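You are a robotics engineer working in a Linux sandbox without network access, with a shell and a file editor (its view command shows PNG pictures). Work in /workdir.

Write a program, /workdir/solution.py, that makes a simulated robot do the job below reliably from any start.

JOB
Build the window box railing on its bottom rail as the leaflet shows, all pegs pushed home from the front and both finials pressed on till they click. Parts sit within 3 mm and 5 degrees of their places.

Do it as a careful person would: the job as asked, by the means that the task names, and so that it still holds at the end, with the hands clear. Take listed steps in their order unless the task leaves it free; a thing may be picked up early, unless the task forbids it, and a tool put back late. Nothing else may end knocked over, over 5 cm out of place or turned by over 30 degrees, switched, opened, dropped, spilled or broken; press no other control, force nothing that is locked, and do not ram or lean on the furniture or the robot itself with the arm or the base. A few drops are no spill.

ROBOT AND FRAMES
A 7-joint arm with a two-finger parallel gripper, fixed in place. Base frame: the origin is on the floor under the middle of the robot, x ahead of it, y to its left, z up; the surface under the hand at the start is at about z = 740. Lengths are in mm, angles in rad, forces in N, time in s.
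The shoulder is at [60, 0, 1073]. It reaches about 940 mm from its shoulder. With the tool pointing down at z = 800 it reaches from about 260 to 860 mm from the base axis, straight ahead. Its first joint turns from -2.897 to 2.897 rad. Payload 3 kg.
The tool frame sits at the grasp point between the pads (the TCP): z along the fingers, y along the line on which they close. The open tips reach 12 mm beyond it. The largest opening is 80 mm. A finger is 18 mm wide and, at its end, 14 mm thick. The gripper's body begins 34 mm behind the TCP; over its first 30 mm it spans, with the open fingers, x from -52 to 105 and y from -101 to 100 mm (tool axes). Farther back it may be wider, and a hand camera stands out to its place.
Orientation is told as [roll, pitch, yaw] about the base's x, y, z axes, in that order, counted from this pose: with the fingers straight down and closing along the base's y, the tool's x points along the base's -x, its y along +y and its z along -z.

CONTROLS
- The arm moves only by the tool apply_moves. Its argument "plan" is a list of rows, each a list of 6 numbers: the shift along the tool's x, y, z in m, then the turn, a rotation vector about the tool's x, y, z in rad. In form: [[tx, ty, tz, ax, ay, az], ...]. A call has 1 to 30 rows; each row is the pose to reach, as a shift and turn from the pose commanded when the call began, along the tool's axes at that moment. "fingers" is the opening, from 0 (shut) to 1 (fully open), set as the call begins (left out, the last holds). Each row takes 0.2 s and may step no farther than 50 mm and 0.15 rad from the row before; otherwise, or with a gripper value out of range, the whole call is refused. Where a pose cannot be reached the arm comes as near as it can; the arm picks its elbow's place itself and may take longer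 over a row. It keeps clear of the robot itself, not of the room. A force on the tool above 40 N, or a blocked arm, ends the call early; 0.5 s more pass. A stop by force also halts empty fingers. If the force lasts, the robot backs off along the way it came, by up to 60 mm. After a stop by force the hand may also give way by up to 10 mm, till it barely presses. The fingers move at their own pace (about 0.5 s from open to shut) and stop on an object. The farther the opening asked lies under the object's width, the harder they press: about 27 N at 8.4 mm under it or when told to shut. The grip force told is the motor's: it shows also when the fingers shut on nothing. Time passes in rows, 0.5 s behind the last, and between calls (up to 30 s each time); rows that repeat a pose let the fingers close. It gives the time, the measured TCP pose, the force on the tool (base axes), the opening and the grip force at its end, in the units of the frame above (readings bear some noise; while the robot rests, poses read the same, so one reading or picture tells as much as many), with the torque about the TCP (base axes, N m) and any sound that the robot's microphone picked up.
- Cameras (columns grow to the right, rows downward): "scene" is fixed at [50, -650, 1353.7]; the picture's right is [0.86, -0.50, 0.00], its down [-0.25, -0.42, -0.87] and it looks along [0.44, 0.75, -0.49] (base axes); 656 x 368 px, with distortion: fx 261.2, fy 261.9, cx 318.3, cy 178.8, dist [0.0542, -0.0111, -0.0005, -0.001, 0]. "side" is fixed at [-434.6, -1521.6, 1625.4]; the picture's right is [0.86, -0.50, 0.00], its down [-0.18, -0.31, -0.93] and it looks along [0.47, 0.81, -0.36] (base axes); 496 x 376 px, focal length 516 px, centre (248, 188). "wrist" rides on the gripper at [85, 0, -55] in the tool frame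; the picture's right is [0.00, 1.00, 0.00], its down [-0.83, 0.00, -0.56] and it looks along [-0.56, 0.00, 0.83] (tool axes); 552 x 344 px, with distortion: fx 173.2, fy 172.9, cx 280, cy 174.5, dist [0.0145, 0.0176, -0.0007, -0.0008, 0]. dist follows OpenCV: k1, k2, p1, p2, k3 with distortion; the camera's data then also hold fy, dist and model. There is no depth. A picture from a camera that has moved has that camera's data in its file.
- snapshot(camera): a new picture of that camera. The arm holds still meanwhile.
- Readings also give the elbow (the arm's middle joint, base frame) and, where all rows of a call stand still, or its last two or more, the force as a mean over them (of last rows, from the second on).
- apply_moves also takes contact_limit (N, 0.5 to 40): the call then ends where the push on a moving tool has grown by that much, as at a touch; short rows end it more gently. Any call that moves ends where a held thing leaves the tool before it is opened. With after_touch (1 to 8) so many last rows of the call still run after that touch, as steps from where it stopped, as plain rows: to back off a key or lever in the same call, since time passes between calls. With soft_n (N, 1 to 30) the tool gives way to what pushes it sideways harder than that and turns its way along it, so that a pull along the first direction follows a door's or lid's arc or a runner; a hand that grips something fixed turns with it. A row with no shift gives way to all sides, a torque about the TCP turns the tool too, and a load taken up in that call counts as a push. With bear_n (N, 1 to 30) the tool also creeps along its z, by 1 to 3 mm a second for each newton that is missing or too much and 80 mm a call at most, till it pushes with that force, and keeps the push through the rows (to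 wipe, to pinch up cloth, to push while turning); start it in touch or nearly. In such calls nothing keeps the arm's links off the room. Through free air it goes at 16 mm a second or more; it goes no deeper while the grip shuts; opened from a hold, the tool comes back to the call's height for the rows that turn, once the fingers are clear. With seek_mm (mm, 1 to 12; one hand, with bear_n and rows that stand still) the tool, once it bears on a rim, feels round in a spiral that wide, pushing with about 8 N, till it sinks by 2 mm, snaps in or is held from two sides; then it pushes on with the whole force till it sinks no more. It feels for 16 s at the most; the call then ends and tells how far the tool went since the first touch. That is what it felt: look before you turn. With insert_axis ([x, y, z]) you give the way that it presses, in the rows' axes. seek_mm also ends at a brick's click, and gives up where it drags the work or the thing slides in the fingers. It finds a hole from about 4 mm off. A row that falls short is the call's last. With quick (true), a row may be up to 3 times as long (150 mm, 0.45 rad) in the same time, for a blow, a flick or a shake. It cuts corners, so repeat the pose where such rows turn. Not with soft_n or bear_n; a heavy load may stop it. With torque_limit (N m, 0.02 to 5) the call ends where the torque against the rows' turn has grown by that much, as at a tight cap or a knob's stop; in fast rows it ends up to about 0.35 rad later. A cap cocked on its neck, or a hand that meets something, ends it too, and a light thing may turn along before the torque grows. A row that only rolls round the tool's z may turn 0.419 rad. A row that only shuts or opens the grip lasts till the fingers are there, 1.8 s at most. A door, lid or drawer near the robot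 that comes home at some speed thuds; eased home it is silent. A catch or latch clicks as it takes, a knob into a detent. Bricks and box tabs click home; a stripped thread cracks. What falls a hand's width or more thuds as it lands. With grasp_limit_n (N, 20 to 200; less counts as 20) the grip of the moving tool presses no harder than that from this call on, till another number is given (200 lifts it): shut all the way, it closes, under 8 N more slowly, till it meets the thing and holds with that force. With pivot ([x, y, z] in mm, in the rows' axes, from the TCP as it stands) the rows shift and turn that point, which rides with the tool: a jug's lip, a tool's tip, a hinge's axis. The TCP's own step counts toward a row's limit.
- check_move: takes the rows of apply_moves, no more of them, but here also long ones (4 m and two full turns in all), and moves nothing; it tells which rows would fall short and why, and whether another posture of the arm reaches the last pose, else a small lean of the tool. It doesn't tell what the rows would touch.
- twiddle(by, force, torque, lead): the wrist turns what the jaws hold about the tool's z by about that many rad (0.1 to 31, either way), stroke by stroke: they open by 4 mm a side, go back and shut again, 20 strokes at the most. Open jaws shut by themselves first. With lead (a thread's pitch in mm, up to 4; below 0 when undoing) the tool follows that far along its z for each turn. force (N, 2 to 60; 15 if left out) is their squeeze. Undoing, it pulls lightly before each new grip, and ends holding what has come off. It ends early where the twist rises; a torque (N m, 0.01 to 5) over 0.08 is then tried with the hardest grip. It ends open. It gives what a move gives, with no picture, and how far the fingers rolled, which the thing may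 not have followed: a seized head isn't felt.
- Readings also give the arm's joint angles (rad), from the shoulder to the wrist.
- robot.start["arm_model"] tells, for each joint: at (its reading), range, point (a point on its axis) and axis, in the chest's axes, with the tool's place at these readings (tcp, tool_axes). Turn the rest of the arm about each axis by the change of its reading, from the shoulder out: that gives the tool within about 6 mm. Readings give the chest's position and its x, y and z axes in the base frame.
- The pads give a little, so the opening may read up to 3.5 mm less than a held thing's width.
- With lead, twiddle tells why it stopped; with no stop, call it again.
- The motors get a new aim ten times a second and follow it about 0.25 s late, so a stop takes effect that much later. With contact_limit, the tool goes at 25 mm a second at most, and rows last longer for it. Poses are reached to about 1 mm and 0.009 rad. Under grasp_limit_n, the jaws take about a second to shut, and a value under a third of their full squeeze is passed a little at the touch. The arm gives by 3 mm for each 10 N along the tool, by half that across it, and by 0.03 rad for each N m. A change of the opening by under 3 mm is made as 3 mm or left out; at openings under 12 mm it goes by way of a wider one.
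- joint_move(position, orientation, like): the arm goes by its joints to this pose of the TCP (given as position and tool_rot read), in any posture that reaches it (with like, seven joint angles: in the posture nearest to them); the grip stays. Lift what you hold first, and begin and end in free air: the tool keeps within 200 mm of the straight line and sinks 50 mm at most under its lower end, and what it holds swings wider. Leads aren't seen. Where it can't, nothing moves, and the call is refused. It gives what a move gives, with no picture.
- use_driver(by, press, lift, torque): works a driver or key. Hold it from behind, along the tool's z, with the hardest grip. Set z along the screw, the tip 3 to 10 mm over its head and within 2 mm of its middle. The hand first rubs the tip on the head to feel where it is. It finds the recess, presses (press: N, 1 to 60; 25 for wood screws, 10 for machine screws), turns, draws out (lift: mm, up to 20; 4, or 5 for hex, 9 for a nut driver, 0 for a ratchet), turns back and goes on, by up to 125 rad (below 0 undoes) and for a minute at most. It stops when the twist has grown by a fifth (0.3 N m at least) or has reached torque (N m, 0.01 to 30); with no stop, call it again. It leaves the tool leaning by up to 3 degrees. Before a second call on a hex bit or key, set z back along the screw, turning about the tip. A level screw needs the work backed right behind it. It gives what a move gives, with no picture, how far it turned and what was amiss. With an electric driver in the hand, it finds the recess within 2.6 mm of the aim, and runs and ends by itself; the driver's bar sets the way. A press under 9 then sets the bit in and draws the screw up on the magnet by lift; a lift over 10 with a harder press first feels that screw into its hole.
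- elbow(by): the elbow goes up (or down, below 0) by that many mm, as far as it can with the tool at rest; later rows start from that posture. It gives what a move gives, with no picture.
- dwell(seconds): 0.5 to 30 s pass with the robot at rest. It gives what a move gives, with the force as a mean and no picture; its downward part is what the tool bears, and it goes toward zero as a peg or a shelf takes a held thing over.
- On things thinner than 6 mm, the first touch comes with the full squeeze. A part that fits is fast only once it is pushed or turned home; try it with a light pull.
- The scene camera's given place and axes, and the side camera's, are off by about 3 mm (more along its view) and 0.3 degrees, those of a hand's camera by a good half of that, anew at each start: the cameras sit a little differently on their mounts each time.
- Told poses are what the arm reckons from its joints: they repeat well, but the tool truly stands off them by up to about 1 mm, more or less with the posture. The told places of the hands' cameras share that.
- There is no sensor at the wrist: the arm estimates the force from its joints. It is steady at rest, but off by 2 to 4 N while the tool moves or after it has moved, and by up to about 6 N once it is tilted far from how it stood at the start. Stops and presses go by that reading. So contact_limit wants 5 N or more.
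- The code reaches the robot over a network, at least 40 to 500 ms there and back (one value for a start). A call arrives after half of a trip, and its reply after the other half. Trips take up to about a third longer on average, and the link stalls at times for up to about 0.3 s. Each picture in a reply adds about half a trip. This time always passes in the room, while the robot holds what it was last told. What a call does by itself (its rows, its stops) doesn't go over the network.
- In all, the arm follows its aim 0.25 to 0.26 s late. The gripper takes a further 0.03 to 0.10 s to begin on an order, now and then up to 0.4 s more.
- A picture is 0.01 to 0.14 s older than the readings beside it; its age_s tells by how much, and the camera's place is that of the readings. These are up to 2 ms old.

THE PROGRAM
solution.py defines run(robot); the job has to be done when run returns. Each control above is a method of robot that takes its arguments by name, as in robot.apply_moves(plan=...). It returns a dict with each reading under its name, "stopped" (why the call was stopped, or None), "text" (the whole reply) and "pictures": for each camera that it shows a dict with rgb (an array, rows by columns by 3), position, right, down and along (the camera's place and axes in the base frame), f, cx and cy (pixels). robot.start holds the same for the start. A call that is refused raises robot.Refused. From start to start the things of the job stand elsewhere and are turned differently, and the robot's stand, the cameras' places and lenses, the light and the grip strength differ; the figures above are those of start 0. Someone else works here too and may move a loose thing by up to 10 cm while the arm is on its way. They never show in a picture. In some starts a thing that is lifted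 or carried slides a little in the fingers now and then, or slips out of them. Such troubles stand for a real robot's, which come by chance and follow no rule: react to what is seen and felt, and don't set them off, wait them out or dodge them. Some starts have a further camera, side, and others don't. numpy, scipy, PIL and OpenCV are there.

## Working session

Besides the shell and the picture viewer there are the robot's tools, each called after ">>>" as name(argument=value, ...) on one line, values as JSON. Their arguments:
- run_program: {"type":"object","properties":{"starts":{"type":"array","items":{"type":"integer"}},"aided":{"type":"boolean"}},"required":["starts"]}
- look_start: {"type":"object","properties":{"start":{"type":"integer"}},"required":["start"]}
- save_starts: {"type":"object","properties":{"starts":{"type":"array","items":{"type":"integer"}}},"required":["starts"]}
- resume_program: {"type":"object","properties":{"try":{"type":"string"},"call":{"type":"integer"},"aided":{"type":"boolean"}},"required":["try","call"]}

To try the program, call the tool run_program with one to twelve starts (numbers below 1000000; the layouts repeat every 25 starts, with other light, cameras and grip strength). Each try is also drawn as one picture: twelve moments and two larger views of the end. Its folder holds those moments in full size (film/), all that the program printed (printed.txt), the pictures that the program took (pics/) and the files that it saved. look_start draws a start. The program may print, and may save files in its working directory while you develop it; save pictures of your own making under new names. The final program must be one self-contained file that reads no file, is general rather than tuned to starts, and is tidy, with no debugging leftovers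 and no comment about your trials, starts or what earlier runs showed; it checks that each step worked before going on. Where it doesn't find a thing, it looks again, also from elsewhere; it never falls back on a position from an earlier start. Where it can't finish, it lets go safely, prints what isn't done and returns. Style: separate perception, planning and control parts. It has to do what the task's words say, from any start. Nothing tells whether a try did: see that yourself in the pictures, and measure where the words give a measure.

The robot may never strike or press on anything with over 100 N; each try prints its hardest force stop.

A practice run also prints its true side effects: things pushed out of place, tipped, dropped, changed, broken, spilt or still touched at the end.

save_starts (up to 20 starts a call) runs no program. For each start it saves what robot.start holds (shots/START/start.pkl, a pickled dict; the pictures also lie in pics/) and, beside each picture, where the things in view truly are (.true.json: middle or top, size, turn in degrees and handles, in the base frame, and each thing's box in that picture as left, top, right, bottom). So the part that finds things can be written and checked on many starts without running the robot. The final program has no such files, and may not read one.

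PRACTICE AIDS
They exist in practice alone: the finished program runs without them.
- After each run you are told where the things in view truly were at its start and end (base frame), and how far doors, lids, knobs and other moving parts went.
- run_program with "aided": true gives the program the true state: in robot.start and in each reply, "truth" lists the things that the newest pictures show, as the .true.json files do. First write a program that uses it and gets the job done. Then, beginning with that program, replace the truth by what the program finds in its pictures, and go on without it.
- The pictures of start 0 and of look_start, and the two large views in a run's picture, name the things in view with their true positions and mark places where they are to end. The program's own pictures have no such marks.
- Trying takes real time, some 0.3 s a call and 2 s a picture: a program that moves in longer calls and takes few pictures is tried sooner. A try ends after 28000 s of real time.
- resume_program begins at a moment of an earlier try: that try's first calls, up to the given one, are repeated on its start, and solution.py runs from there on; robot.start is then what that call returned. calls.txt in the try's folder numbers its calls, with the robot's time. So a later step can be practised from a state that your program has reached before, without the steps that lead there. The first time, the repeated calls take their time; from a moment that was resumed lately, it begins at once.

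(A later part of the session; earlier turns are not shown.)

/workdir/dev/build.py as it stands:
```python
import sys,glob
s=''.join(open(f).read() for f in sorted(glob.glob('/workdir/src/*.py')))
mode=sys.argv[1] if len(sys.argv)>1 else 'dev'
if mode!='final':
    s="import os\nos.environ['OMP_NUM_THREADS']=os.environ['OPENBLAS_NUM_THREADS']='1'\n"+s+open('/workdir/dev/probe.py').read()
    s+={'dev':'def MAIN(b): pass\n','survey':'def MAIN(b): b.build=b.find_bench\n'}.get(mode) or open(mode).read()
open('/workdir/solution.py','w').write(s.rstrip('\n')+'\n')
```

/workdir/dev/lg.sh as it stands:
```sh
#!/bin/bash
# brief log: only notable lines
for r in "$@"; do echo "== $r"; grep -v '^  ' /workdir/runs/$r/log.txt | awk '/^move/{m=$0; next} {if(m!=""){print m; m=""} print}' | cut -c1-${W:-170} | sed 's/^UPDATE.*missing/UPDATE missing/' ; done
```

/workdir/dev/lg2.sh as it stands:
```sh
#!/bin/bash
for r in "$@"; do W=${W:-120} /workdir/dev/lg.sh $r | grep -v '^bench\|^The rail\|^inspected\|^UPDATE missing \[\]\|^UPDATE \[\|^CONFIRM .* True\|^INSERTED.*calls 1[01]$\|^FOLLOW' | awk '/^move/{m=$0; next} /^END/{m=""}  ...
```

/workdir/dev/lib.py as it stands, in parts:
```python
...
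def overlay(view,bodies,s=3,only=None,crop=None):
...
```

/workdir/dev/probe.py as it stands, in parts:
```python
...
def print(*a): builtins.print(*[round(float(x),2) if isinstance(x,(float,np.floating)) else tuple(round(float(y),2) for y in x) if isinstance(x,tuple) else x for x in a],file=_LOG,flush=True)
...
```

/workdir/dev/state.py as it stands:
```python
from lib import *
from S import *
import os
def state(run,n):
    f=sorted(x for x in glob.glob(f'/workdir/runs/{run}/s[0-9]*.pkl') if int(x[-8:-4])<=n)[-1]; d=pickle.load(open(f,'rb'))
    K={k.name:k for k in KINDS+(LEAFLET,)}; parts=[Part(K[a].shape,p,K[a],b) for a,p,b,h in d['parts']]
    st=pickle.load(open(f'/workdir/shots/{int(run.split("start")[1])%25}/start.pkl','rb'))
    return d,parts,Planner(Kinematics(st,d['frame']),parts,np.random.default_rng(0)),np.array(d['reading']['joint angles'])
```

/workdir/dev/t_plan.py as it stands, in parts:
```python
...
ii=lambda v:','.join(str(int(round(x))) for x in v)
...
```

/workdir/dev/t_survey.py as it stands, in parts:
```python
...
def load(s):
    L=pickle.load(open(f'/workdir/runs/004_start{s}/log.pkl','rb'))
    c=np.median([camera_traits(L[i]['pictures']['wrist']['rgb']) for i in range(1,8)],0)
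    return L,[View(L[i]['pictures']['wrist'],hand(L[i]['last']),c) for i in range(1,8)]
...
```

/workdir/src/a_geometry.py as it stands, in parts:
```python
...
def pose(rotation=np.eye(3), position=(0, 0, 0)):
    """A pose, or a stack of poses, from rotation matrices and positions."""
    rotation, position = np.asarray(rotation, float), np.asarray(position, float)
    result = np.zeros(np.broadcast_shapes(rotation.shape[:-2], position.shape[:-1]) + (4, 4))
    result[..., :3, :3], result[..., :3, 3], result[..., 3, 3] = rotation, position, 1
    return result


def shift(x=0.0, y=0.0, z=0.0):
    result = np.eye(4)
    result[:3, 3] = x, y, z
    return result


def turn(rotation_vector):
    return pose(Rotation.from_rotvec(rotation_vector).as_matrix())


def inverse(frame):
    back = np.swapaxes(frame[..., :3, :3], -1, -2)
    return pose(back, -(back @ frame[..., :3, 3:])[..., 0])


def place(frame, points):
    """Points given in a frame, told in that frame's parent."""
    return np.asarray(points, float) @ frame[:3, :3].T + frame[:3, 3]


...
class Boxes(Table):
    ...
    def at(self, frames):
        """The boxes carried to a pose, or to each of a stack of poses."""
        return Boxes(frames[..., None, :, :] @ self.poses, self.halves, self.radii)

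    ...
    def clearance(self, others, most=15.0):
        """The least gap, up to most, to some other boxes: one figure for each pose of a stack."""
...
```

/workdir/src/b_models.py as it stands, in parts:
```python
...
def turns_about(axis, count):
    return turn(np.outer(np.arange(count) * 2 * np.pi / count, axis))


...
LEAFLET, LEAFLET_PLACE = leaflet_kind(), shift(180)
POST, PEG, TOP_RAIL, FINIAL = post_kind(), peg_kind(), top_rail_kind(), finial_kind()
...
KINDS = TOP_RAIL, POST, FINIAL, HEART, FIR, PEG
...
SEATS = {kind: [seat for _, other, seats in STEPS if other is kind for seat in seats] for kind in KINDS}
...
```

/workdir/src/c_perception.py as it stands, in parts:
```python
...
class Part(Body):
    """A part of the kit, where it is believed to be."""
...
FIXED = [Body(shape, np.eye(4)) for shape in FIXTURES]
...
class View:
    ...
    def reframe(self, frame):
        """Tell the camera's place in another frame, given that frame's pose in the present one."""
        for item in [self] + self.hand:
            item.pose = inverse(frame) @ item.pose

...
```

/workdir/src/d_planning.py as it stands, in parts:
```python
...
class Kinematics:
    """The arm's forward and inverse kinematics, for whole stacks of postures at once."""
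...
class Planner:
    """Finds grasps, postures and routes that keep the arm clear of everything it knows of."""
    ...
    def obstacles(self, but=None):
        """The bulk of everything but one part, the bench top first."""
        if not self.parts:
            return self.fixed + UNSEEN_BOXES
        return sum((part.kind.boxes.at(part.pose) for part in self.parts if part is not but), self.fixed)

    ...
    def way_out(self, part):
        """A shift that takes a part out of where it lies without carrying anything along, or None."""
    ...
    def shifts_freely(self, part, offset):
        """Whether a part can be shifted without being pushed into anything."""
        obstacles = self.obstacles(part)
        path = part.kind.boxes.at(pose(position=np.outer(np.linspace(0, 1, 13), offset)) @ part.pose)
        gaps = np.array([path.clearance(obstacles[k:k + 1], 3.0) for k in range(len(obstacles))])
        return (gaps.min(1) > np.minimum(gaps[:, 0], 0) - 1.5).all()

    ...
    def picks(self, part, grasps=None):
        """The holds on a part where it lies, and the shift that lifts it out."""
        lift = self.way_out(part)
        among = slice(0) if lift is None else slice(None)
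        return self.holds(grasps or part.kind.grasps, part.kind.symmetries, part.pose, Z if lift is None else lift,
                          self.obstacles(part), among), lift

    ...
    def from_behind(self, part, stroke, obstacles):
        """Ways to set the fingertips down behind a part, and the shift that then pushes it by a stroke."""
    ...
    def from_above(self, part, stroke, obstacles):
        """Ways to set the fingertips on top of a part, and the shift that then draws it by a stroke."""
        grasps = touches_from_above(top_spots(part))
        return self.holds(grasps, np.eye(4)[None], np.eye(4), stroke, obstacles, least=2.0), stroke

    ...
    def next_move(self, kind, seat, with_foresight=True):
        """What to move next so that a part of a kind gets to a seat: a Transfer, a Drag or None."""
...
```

>>> run_program(starts=[317], aided=true)

```text
start 317: the program ran to its end; ended at 746 s after 481 calls; force stops 1, the hardest at 42 N; side effects: none; picture: runs/024_start317/film.png
truly, at the start (base frame, mm): heart board middle [601.0, 85.0, 824.0], turned -135.0 degrees; fir board middle [651.0, 134.0, 824.0], turned -135.0 degrees; heart board middle [693.0, 92.0, 824.0], turned -135.0 degrees; fir board middle [643.0, 43.0, 824.0], turned -135.0 degrees; heart board middle [728.0, -42.0, 824.0], turned -135.0 degrees; fir board middle [686.0, 0.0, 824.0], turned -135.0 degrees; heart board middle [735.0, 50.0, 824.0], turned -135.0 degrees; railing post middle [392.0, -539.0, 757.0], turned -174.0 degrees; peg middle [252.0, -388.0, 760.0], turned -135.0 degrees; peg middle [227.0, -413.0, 760.0], turned -135.0 degrees; railing post middle [462.0, -326.0, 841.0], turned -10.0 degrees; peg middle [201.0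, -439.0, 760.0], turned -135.0 degrees; peg middle [176.0, -464.0, 760.0], turned -135.0 degrees; top rail middle [385.0, -124.0, 767.0], turned -135.0 degrees; finial middle [171.0, -327.0, 764.0], turned -144.0 degrees; finial middle [106.0, -308.0, 764.0], turned -152.0 degrees
truly, at the end (base frame, mm): heart board middle [387.0, -342.0, 858.0], turned -135.0 degrees; fir board middle [495.0, -233.0, 858.0], turned -135.0 degrees; heart board middle [459.0, -269.0, 858.0], turned -135.0 degrees; fir board middle [423.0, -306.0, 858.0], turned -135.0 degrees; heart board middle [603.0, -125.0, 858.0], turned -135.0 degrees; fir board middle [567.0, -161.0, 858.0], turned -135.0 degrees; heart board middle [531.0, -197.0, 858.0], turned -135.0 degrees; railing post middle [354.0, -375.0, 870.0], turned 45.0 degrees; peg middle [347.0, -368.0, 939.0], turned -135.0 degrees; peg middle [630.0, -85.0, 939.0], turned -135.0 degrees; railing post middle [637.0, -92.0, 870.0], turned 45.0 degrees; peg middle [346.0, -368.0, 784.0], turned -135.0 degrees; peg middle [629.0, -85.0, 784.0], turned -135.0 degrees; top rail middle [495.0, -234.0, 941.0], turned -135.0 degrees; finial middle [636.0, -92.0, 980.0], turned -93.0 degrees; finial middle [354.0, -375.0, 980.0], turned -118.0 degrees
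```

```bash
cd /workdir && dev/lg2.sh 024_start317 && cd dev && cat > t_317.py <<'E'
from t_plan import *
from state import state
d,parts,P,q=state('024_start317',56)
print([(p.kind.name[:4],ii(p.pose[:3,3]),p.built) for p in parts if p.kind in (POST,LEAFLET)])
posts=[p for p in parts if p.kind is POST]
a=min(posts,key=lambda p:p.pose[2,3]); b=[p for p in posts if p is not a][0]; b.pose=SEATS[POST][0].pose; b.built=True
for ang in (74,254):
  for rest in POST.rests[:2]:
    R=rest.copy(); ax=R[:3,2]; yaw=np.radians(ang)-np.arctan2(ax[1],ax[0])
    a.pose=shift(65,-172.5,17)@turn(yaw*Z)@R
    ob=P.obstacles(a); t=time.time()
    print(ang,'fixed gap',a.kind.boxes.at(a.pose[None]).clearance(ob[1:],5.).round(1),'way_out',P.way_out(a),'picks',len(P.picks(a)[0]),'rough',len(P.picks(a,POST.rough)[0]))
    print('  ',[(int(np.degrees(np.arctan2(d[1],d[0]))),len(P.from_behind(a,25*d,ob)[0]),len(P.from_above(a,25*d,ob)[0])) for d in turns_about(Z,24)[:,:3,0] if P.shifts_freely(a,25*d)])
    x=P.next_move(POST,SEATS[POST][1]); print('  ',type(x).__name__,x and x.cost,round(time.time()-t))
E
python t_317.py
```

```text
== 024_start317
move Transfer fir board [-90, 300, 84] [0, -102, 118] 0.44 t 428.2
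CONFIRM fir board False [0. 0. 0. 0. 0. 0.] -0.49 0.39 1029
END 682 cpu 121 t 746.0
[('leaf', '200,-3,0', False), ('post', '143,-289,17', False), ('post', '0,200,130', False)]
74 fixed gap [-2.7] way_out [ 0.  0. 40.] picks 0 rough 0
   []
   NoneType None 1
74 fixed gap [-2.7] way_out [ 0.  0. 40.] picks 0 rough 0
   []
   NoneType None 1
254 fixed gap [-6.] way_out [ 0.  0. 40.] picks 0 rough 0
   []
   NoneType None 1
254 fixed gap [-6.] way_out [ 0.  0. 40.] picks 0 rough 0
   []
   NoneType None 1
```

```bash
cd /workdir && python dev/build.py survey
```

```text
(no output)
```

>>> resume_program(try="023_start317", call=142, aided=true)

```text
start 317: the program ran to its end; ended at 225 s after 0 calls; force stops 0; side effects: none; picture: runs/025_start317/film.png
truly, at the start (base frame, mm): heart board middle [601.0, 85.0, 824.0], turned -135.0 degrees; fir board middle [651.0, 134.0, 824.0], turned -135.0 degrees; heart board middle [693.0, 92.0, 824.0], turned -135.0 degrees; fir board middle [643.0, 43.0, 824.0], turned -135.0 degrees; heart board middle [728.0, -42.0, 824.0], turned -135.0 degrees; fir board middle [686.0, 0.0, 824.0], turned -135.0 degrees; heart board middle [735.0, 50.0, 824.0], turned -135.0 degrees; railing post middle [392.0, -539.0, 757.0], turned -174.0 degrees; peg middle [252.0, -388.0, 760.0], turned -135.0 degrees; peg middle [227.0, -413.0, 760.0], turned -135.0 degrees; railing post middle [462.0, -326.0, 841.0], turned -10.0 degrees; peg middle [201.0, -439.0, 760.0], turned -135.0 degrees; peg middle [176.0, -464.0, 760.0], turned -135.0 degrees; top rail middle [385.0, -124.0, 767.0], turned -135.0 degrees; finial middle [171.0, -327.0, 764.0], turned -144.0 degrees; finial middle [106.0, -308.0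, 764.0], turned -152.0 degrees
truly, at the end (base frame, mm): heart board middle [601.0, 85.0, 824.0], turned -135.0 degrees; fir board middle [651.0, 134.0, 824.0], turned -135.0 degrees; heart board middle [693.0, 92.0, 824.0], turned -135.0 degrees; fir board middle [643.0, 43.0, 824.0], turned -135.0 degrees; heart board middle [728.0, -42.0, 824.0], turned -135.0 degrees; fir board middle [686.0, 0.0, 824.0], turned -135.0 degrees; heart board middle [735.0, 50.0, 824.0], turned -135.0 degrees; railing post middle [636.0, -92.0, 869.0], turned 44.0 degrees; peg middle [252.0, -388.0, 760.0], turned -135.0 degrees; peg middle [227.0, -413.0, 760.0], turned -135.0 degrees; railing post middle [419.0, -402.0, 757.0], turned -61.0 degrees; peg middle [201.0, -439.0, 760.0], turned -135.0 degrees; peg middle [176.0, -464.0, 760.0], turned -135.0 degrees; top rail middle [385.0, -124.0, 767.0], turned -135.0 degrees; finial middle [171.0, -327.0, 764.0], turned -144.0 degrees; finial middle [106.0, -308.0, 764.0], turned -152.0 degrees
```

```bash
cd /workdir && cat runs/025_start317/log.txt | cut -c1-200 | tail -20; cat runs/025_start317/printed.txt; ls runs/025_start317
```

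```text
Giving up: 'wrist'.
Not done: posts (2 not in place), lower pegs (2 not in place), heart boards (4 not in place), fir boards (3 not in place), top rail (1 not in place), upper pegs (2 not in place), finials (2 not in pla
END 99 cpu 1 t 225.4
calls.txt
film
film.png
log.txt
printed.txt
solution.py
```

```bash
cd /workdir && cat > dev/m_resume.py <<'E'
def MAIN(b):
    r=b.arm.robot; s=dict(r.start)
    if 'arm_model' not in s: s['arm_model']=pickle.load(open('/workdir/shots/17/start.pkl','rb'))['arm_model']
    s['pictures']={c:r._r.snapshot(camera=c)['pictures'][c] for c in ('wrist','scene')}
    r.start=s
    if os.path.exists('/workdir/dev/ONLY_SURVEY'): b.build=b.find_bench
E
touch dev/ONLY_SURVEY; python dev/build.py dev/m_resume.py
```

```text
(no output)
```

>>> resume_program(try="023_start317", call=142, aided=true)

```text
start 317: the program ran to its end; ended at 257 s after 33 calls; force stops 0; side effects: none; picture: runs/026_start317/film.png
truly, at the start (base frame, mm): heart board middle [601.0, 85.0, 824.0], turned -135.0 degrees; fir board middle [651.0, 134.0, 824.0], turned -135.0 degrees; heart board middle [693.0, 92.0, 824.0], turned -135.0 degrees; fir board middle [643.0, 43.0, 824.0], turned -135.0 degrees; heart board middle [728.0, -42.0, 824.0], turned -135.0 degrees; fir board middle [686.0, 0.0, 824.0], turned -135.0 degrees; heart board middle [735.0, 50.0, 824.0], turned -135.0 degrees; railing post middle [392.0, -539.0, 757.0], turned -174.0 degrees; peg middle [252.0, -388.0, 760.0], turned -135.0 degrees; peg middle [227.0, -413.0, 760.0], turned -135.0 degrees; railing post middle [462.0, -326.0, 841.0], turned -10.0 degrees; peg middle [201.0, -439.0, 760.0], turned -135.0 degrees; peg middle [176.0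, -464.0, 760.0], turned -135.0 degrees; top rail middle [385.0, -124.0, 767.0], turned -135.0 degrees; finial middle [171.0, -327.0, 764.0], turned -144.0 degrees; finial middle [106.0, -308.0, 764.0], turned -152.0 degrees
truly, at the end (base frame, mm): heart board middle [601.0, 85.0, 824.0], turned -135.0 degrees; fir board middle [651.0, 134.0, 824.0], turned -135.0 degrees; heart board middle [693.0, 92.0, 824.0], turned -135.0 degrees; fir board middle [643.0, 43.0, 824.0], turned -135.0 degrees; heart board middle [728.0, -42.0, 824.0], turned -135.0 degrees; fir board middle [686.0, 0.0, 824.0], turned -135.0 degrees; heart board middle [735.0, 50.0, 824.0], turned -135.0 degrees; railing post middle [636.0, -92.0, 869.0], turned 44.0 degrees; peg middle [252.0, -388.0, 760.0], turned -135.0 degrees; peg middle [227.0, -413.0, 760.0], turned -135.0 degrees; railing post middle [419.0, -402.0, 757.0], turned -61.0 degrees; peg middle [201.0, -439.0, 760.0], turned -135.0 degrees; peg middle [176.0, -464.0, 760.0], turned -135.0 degrees; top rail middle [385.0, -124.0, 767.0], turned -135.0 degrees; finial middle [171.0, -327.0, 764.0], turned -144.0 degrees; finial middle [106.0, -308.0, 764.0], turned -152.0 degrees
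```

```bash
cd /workdir/dev && grep UPDATE ../runs/026_start317/log.txt | cut -c1-600; ls ../runs/026_start317/*.pkl; cat > t_317.py <<'E'
from t_plan import *
from snap import load,overlay
G,ps=pickle.load(open('/workdir/runs/026_start317/lay.pkl','rb')); pickle.dump((G,ps),open('lay317.pkl','wb'))
K={k.name:k for k in KINDS+(LEAFLET,)}; parts=[Part(K[n].shape,p,K[n]) for n,p in ps]
d=pickle.load(open('/workdir/shots/17/start.pkl','rb')); P=Planner(Kinematics(d,G),parts,np.random.default_rng(0))
posts=[p for p in parts if p.kind is POST]
a=min(posts,key=lambda p:p.pose[2,3]); b=[p for p in posts if p is not a][0]; b.built=True
print(a.pose)
ob=P.obstacles(a); t=time.time()
print('gaps',[(k,g) for k in range(len(ob)) if (g:=a.kind.boxes.at(a.pose[None]).clearance(ob[k:k+1],25.)[0].round(1))<25],'way_out',P.way_out(a),'picks',len(P.picks(a)[0]),'rough',len(P.picks(a,POST.rough)[0]))
print('  ',[(int(np.degrees(np.arctan2(d[1],d[0]))),len(P.from_behind(a,25*d,ob)[0]),len(P.from_above(a,25*d,ob)[0]),int(P.shifts_freely(a,25*d))) for d in turns_about(Z,24)[:,:3,0] ])
x=P.next_move(POST,SEATS[POST][1]); print('  ',type(x).__name__,x and x.cost,round(time.time()-t))
ims=[]
fs=sorted(glob.glob('/workdir/runs/026_start317/s0*.pkl'))
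for f in (fs[2],fs[3],fs[4],fs[6]):
    dd,v,T,_,_=load('026_start317',int(f[-8:-4])); v.reframe(inverse(dd['frame'])@G)
    ims.append(overlay(v,FIXED+parts,3,only=[a],crop=(a.pose[:3,3],560,440)))
cv2.imwrite('/workdir/v/a.png',np.vstack([np.hstack(ims[:2]),np.hstack(ims[2:])]))
E
python t_317.py
```

```text
UPDATE [('leaf', [202, -2, 0]), ('hear', [30, 300, 84]), ('fir ', [-30, 300, 84]), ('fir ', [-90, 300, 84]), ('hear', [-150, 300, 84]), ('fir ', [-150, 370, 84]), ('hear', [-90, 370, 84]), ('hear', [-30, 370, 84]), ('top ', [-155, 0, 27]), ('post', [0, 200, 130]), ('post', [66, -174, 17]), ('fini', [-163, -296, 24]), ('fini', [-222, -328, 24]), ('peg', [-63, -281, 21]), ('peg', [-62, -317, 21]), ('peg', [-62, -353, 21]), ('peg', [-62, -389, 21])] missing []
../runs/026_start317/lay.pkl
../runs/026_start317/s0002.pkl
../runs/026_start317/s0006.pkl
../runs/026_start317/s0009.pkl
../runs/026_start317/s0013.pkl
../runs/026_start317/s0017.pkl
../runs/026_start317/s0020.pkl
../runs/026_start317/s0024.pkl
../runs/026_start317/s0027.pkl
../runs/026_start317/s0031.pkl
[[  -0.01   -0.96   -0.27   65.56]
 [   0.01    0.27   -0.96 -173.68]
 [   1.     -0.01    0.     17.02]
 [   0.      0.      0.      1.  ]]
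gaps [(0, np.float64(-0.3)), (1, np.float64(12.0)), (2, np.float64(0.4)), (6, np.float64(3.6)), (23, np.float64(-3.0)), (24, np.float64(4.0))] way_out [ 0.  0. 40.] picks 0 rough 0
   [(0, 0, 83, 0), (15, 0, 79, 0), (29, 0, 88, 0), (45, 0, 97, 0), (59, 0, 110, 0), (75, 0, 131, 0), (89, 0, 169, 0), (105, 3, 163, 0), (119, 0, 134, 0), (135, 0, 99, 0), (150, 0, 75, 0), (165, 0, 57, 0), (180, 0, 52, 0), (-165, 0, 60, 0), (-150, 0, 78, 0), (-135, 0, 114, 0), (-120, 0, 147, 0), (-105, 0, 184, 0), (-90, 4, 199, 0), (-75, 0, 167, 0), (-59, 0, 150, 0), (-45, 0, 132, 0), (-30, 0, 115, 0), (-15, 0, 95, 0)]
   NoneType None 8
```

View /workdir/v/a.png

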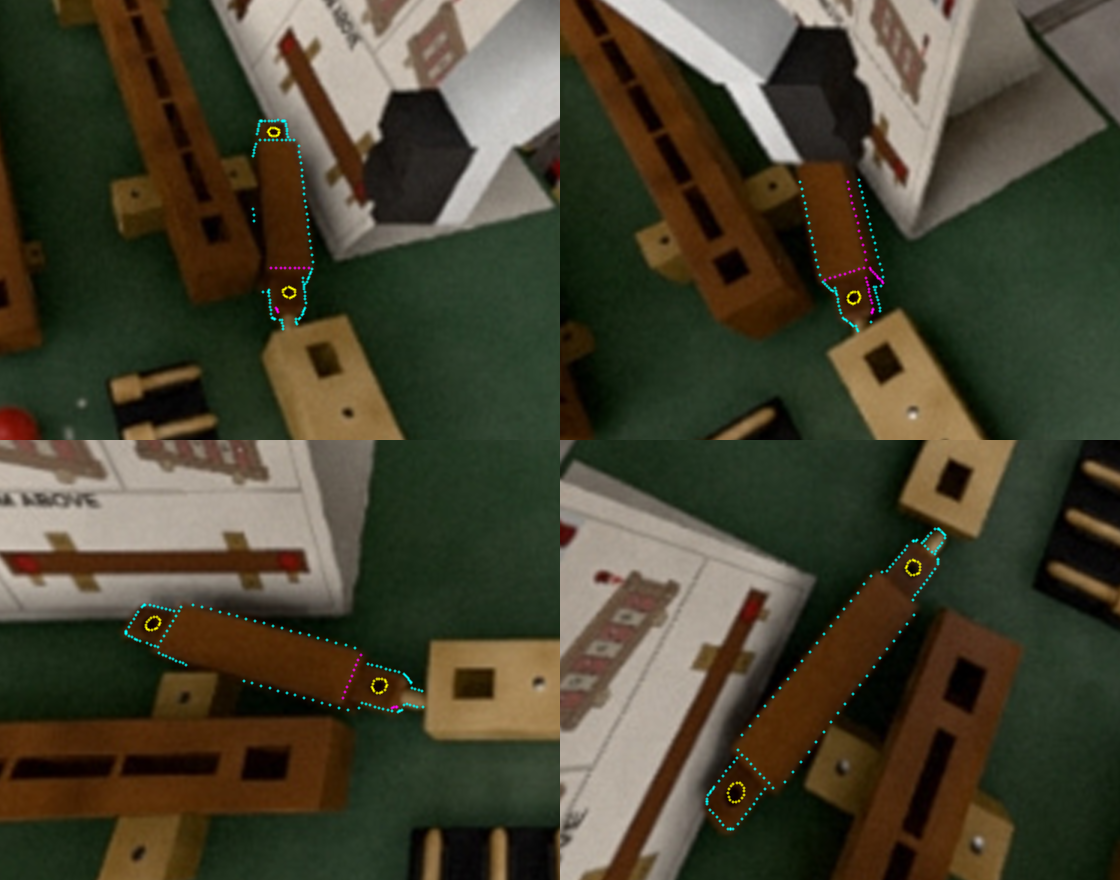

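```bash
cd /workdir && cat > dev/m_peek.py <<'E'
def MAIN(b):
    r=b.arm.robot
    def peek():
        G=pickle.load(open('/workdir/dev/lay317.pkl','rb'))[0]; b.arm.reframe(G)
        print(b.arm.tool,b.arm.opening,r.start['text'][:600])
        for c in ('wrist','scene'):
            x=r._r.snapshot(camera=c); im=x['pictures'][c]['rgb'][:,:,::-1]; cv2.imwrite(c+'.png',im[::-1,::-1] if c=='wrist' else im)
            print([(place(inverse(G),t['centre']).round(),t['tilt'],t['yaw']) for t in x['truth'] if 'post' in t['name']])
    b.build=peek
E
python dev/build.py dev/m_peek.py
```

```text
(no output)
```

>>> resume_program(try="023_start317", call=42, aided=true)

```text
start 317: the program ran to its end; ended at 78 s after 2 calls; force stops 0; side effects: rl post1 is still touched; picture: runs/027_start317/film.png
truly, at the start (base frame, mm): heart board middle [601.0, 85.0, 824.0], turned -135.0 degrees; fir board middle [651.0, 134.0, 824.0], turned -135.0 degrees; heart board middle [693.0, 92.0, 824.0], turned -135.0 degrees; fir board middle [643.0, 43.0, 824.0], turned -135.0 degrees; heart board middle [728.0, -42.0, 824.0], turned -135.0 degrees; fir board middle [686.0, 0.0, 824.0], turned -135.0 degrees; heart board middle [735.0, 50.0, 824.0], turned -135.0 degrees; railing post middle [392.0, -539.0, 757.0], turned -174.0 degrees; peg middle [252.0, -388.0, 760.0], turned -135.0 degrees; peg middle [227.0, -413.0, 760.0], turned -135.0 degrees; railing post middle [462.0, -326.0, 841.0], turned -10.0 degrees; peg middle [201.0, -439.0, 760.0], turned -135.0 degrees; peg middle [176.0, -464.0, 760.0], turned -135.0 degrees; top rail middle [385.0, -124.0, 767.0], turned -135.0 degrees; finial middle [171.0, -327.0, 764.0], turned -144.0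 degrees; finial middle [106.0, -308.0, 764.0], turned -152.0 degrees
truly, at the end (base frame, mm): heart board middle [601.0, 85.0, 824.0], turned -135.0 degrees; fir board middle [651.0, 134.0, 824.0], turned -135.0 degrees; heart board middle [693.0, 92.0, 824.0], turned -135.0 degrees; fir board middle [643.0, 43.0, 824.0], turned -135.0 degrees; heart board middle [728.0, -42.0, 824.0], turned -135.0 degrees; fir board middle [686.0, 0.0, 824.0], turned -135.0 degrees; heart board middle [735.0, 50.0, 824.0], turned -135.0 degrees; railing post middle [392.0, -539.0, 757.0], turned -174.0 degrees; peg middle [252.0, -388.0, 760.0], turned -135.0 degrees; peg middle [227.0, -413.0, 760.0], turned -135.0 degrees; railing post middle [463.0, -329.0, 853.0], turned -9.0 degrees; peg middle [201.0, -439.0, 760.0], turned -135.0 degrees; peg middle [176.0, -464.0, 760.0], turned -135.0 degrees; top rail middle [385.0, -124.0, 767.0], turned -135.0 degrees; finial middle [171.0, -327.0, 764.0], turned -144.0 degrees; finial middle [106.0, -308.0, 764.0], turned -152.0 degrees
```

>>> resume_program(try="023_start317", call=48, aided=true)

```text
start 317: the program ran to its end; ended at 86 s after 2 calls; force stops 0; side effects: rl post1 is still touched; picture: runs/028_start317/film.png
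truly, at the start (base frame, mm): heart board middle [601.0, 85.0, 824.0], turned -135.0 degrees; fir board middle [651.0, 134.0, 824.0], turned -135.0 degrees; heart board middle [693.0, 92.0, 824.0], turned -135.0 degrees; fir board middle [643.0, 43.0, 824.0], turned -135.0 degrees; heart board middle [728.0, -42.0, 824.0], turned -135.0 degrees; fir board middle [686.0, 0.0, 824.0], turned -135.0 degrees; heart board middle [735.0, 50.0, 824.0], turned -135.0 degrees; railing post middle [392.0, -539.0, 757.0], turned -174.0 degrees; peg middle [252.0, -388.0, 760.0], turned -135.0 degrees; peg middle [227.0, -413.0, 760.0], turned -135.0 degrees; railing post middle [462.0, -326.0, 841.0], turned -10.0 degrees; peg middle [201.0, -439.0, 760.0], turned -135.0 degrees; peg middle [176.0, -464.0, 760.0], turned -135.0 degrees; top rail middle [385.0, -124.0, 767.0], turned -135.0 degrees; finial middle [171.0, -327.0, 764.0], turned -144.0 degrees; finial middle [106.0, -308.0, 764.0], turned -152.0 degrees
truly, at the end (base frame, mm): heart board middle [601.0, 85.0, 824.0], turned -135.0 degrees; fir board middle [651.0, 134.0, 824.0], turned -135.0 degrees; heart board middle [693.0, 92.0, 824.0], turned -135.0 degrees; fir board middle [643.0, 43.0, 824.0], turned -135.0 degrees; heart board middle [728.0, -42.0, 824.0], turned -135.0 degrees; fir board middle [686.0, 0.0, 824.0], turned -135.0 degrees; heart board middle [735.0, 50.0, 824.0], turned -135.0 degrees; railing post middle [392.0, -539.0, 757.0], turned -174.0 degrees; peg middle [252.0, -388.0, 760.0], turned -135.0 degrees; peg middle [227.0, -413.0, 760.0], turned -135.0 degrees; railing post middle [486.0, -335.0, 841.0], turned 44.0 degrees; peg middle [201.0, -439.0, 760.0], turned -135.0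 degrees; peg middle [176.0, -464.0, 760.0], turned -135.0 degrees; top rail middle [385.0, -124.0, 767.0], turned -135.0 degrees; finial middle [171.0, -327.0, 764.0], turned -144.0 degrees; finial middle [106.0, -308.0, 764.0], turned -152.0 degrees
```

```bash
cd /workdir; ls; ls src dev; wc -l src/*
```

```text
dev
pics
runs
shots
solution.py
src
start0
v
dev:
ONLY_SURVEY
build.py
col.py
col2.py
col3.py
col4.py
col5.py
colours.npy
ex2.py
exlib.py
expo.pkl
final_check.py
fitboard.py
fitdim.py
hand.pkl
held.py
lay.py
lay0.pkl
lay1.pkl
lay10.pkl
lay11.pkl
lay12.pkl
lay13.pkl
lay14.pkl
lay15.pkl
lay16.pkl
lay17.pkl
lay18.pkl
lay19.pkl
lay2.pkl
lay20.pkl
lay21.pkl
lay22.pkl
lay23.pkl
lay24.pkl
lay3.pkl
lay317.pkl
lay4.pkl
lay5.pkl
lay6.pkl
lay7.pkl
lay8.pkl
lay9.pkl
lg.sh
lg2.sh
lib.py
m_peek.py
m_peg.py
m_rad.py
m_resume.py
m_self.py
m_settle.py
mont.py
probe.py
q.py
room.py
seg.sh
slides.py
slides2.py
snap.py
state.py
sub.py
t_317.py
t_bench.py
t_dbg.py
t_dbg2.py
t_drag.py
t_expo.py
t_first.py
t_glare.py
t_hand.py
t_hand2.py
t_hand3.py
t_hand4.py
t_hand5.py
t_leaf.py
t_like.py
t_pegs.py
t_plan.py
t_res.py
t_round.py
t_self.py
t_self2.py
t_shifts.py
t_show.py
t_side.py
t_side2.py
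t_side3.py
t_side4.py
t_side5.py
t_slide.py
t_slide2.py
t_stock.py
t_stock2.py
t_survey.py
t_width.py
top.py
tr.py
tri.py
truth.py
unused.py
up.py
why.py
zoom2.py
zoomheld.py

src:
a_geometry.py
b_models.py
c_perception.py
d_planning.py
e_control.py
   320 src/a_geometry.py
   378 src/b_models.py
   586 src/c_perception.py
   567 src/d_planning.py
   523 src/e_control.py
  2374 total
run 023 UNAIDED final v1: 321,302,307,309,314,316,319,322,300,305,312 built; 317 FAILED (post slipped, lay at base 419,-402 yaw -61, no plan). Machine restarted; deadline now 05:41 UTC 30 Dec
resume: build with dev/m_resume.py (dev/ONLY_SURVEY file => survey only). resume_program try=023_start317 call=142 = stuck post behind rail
```

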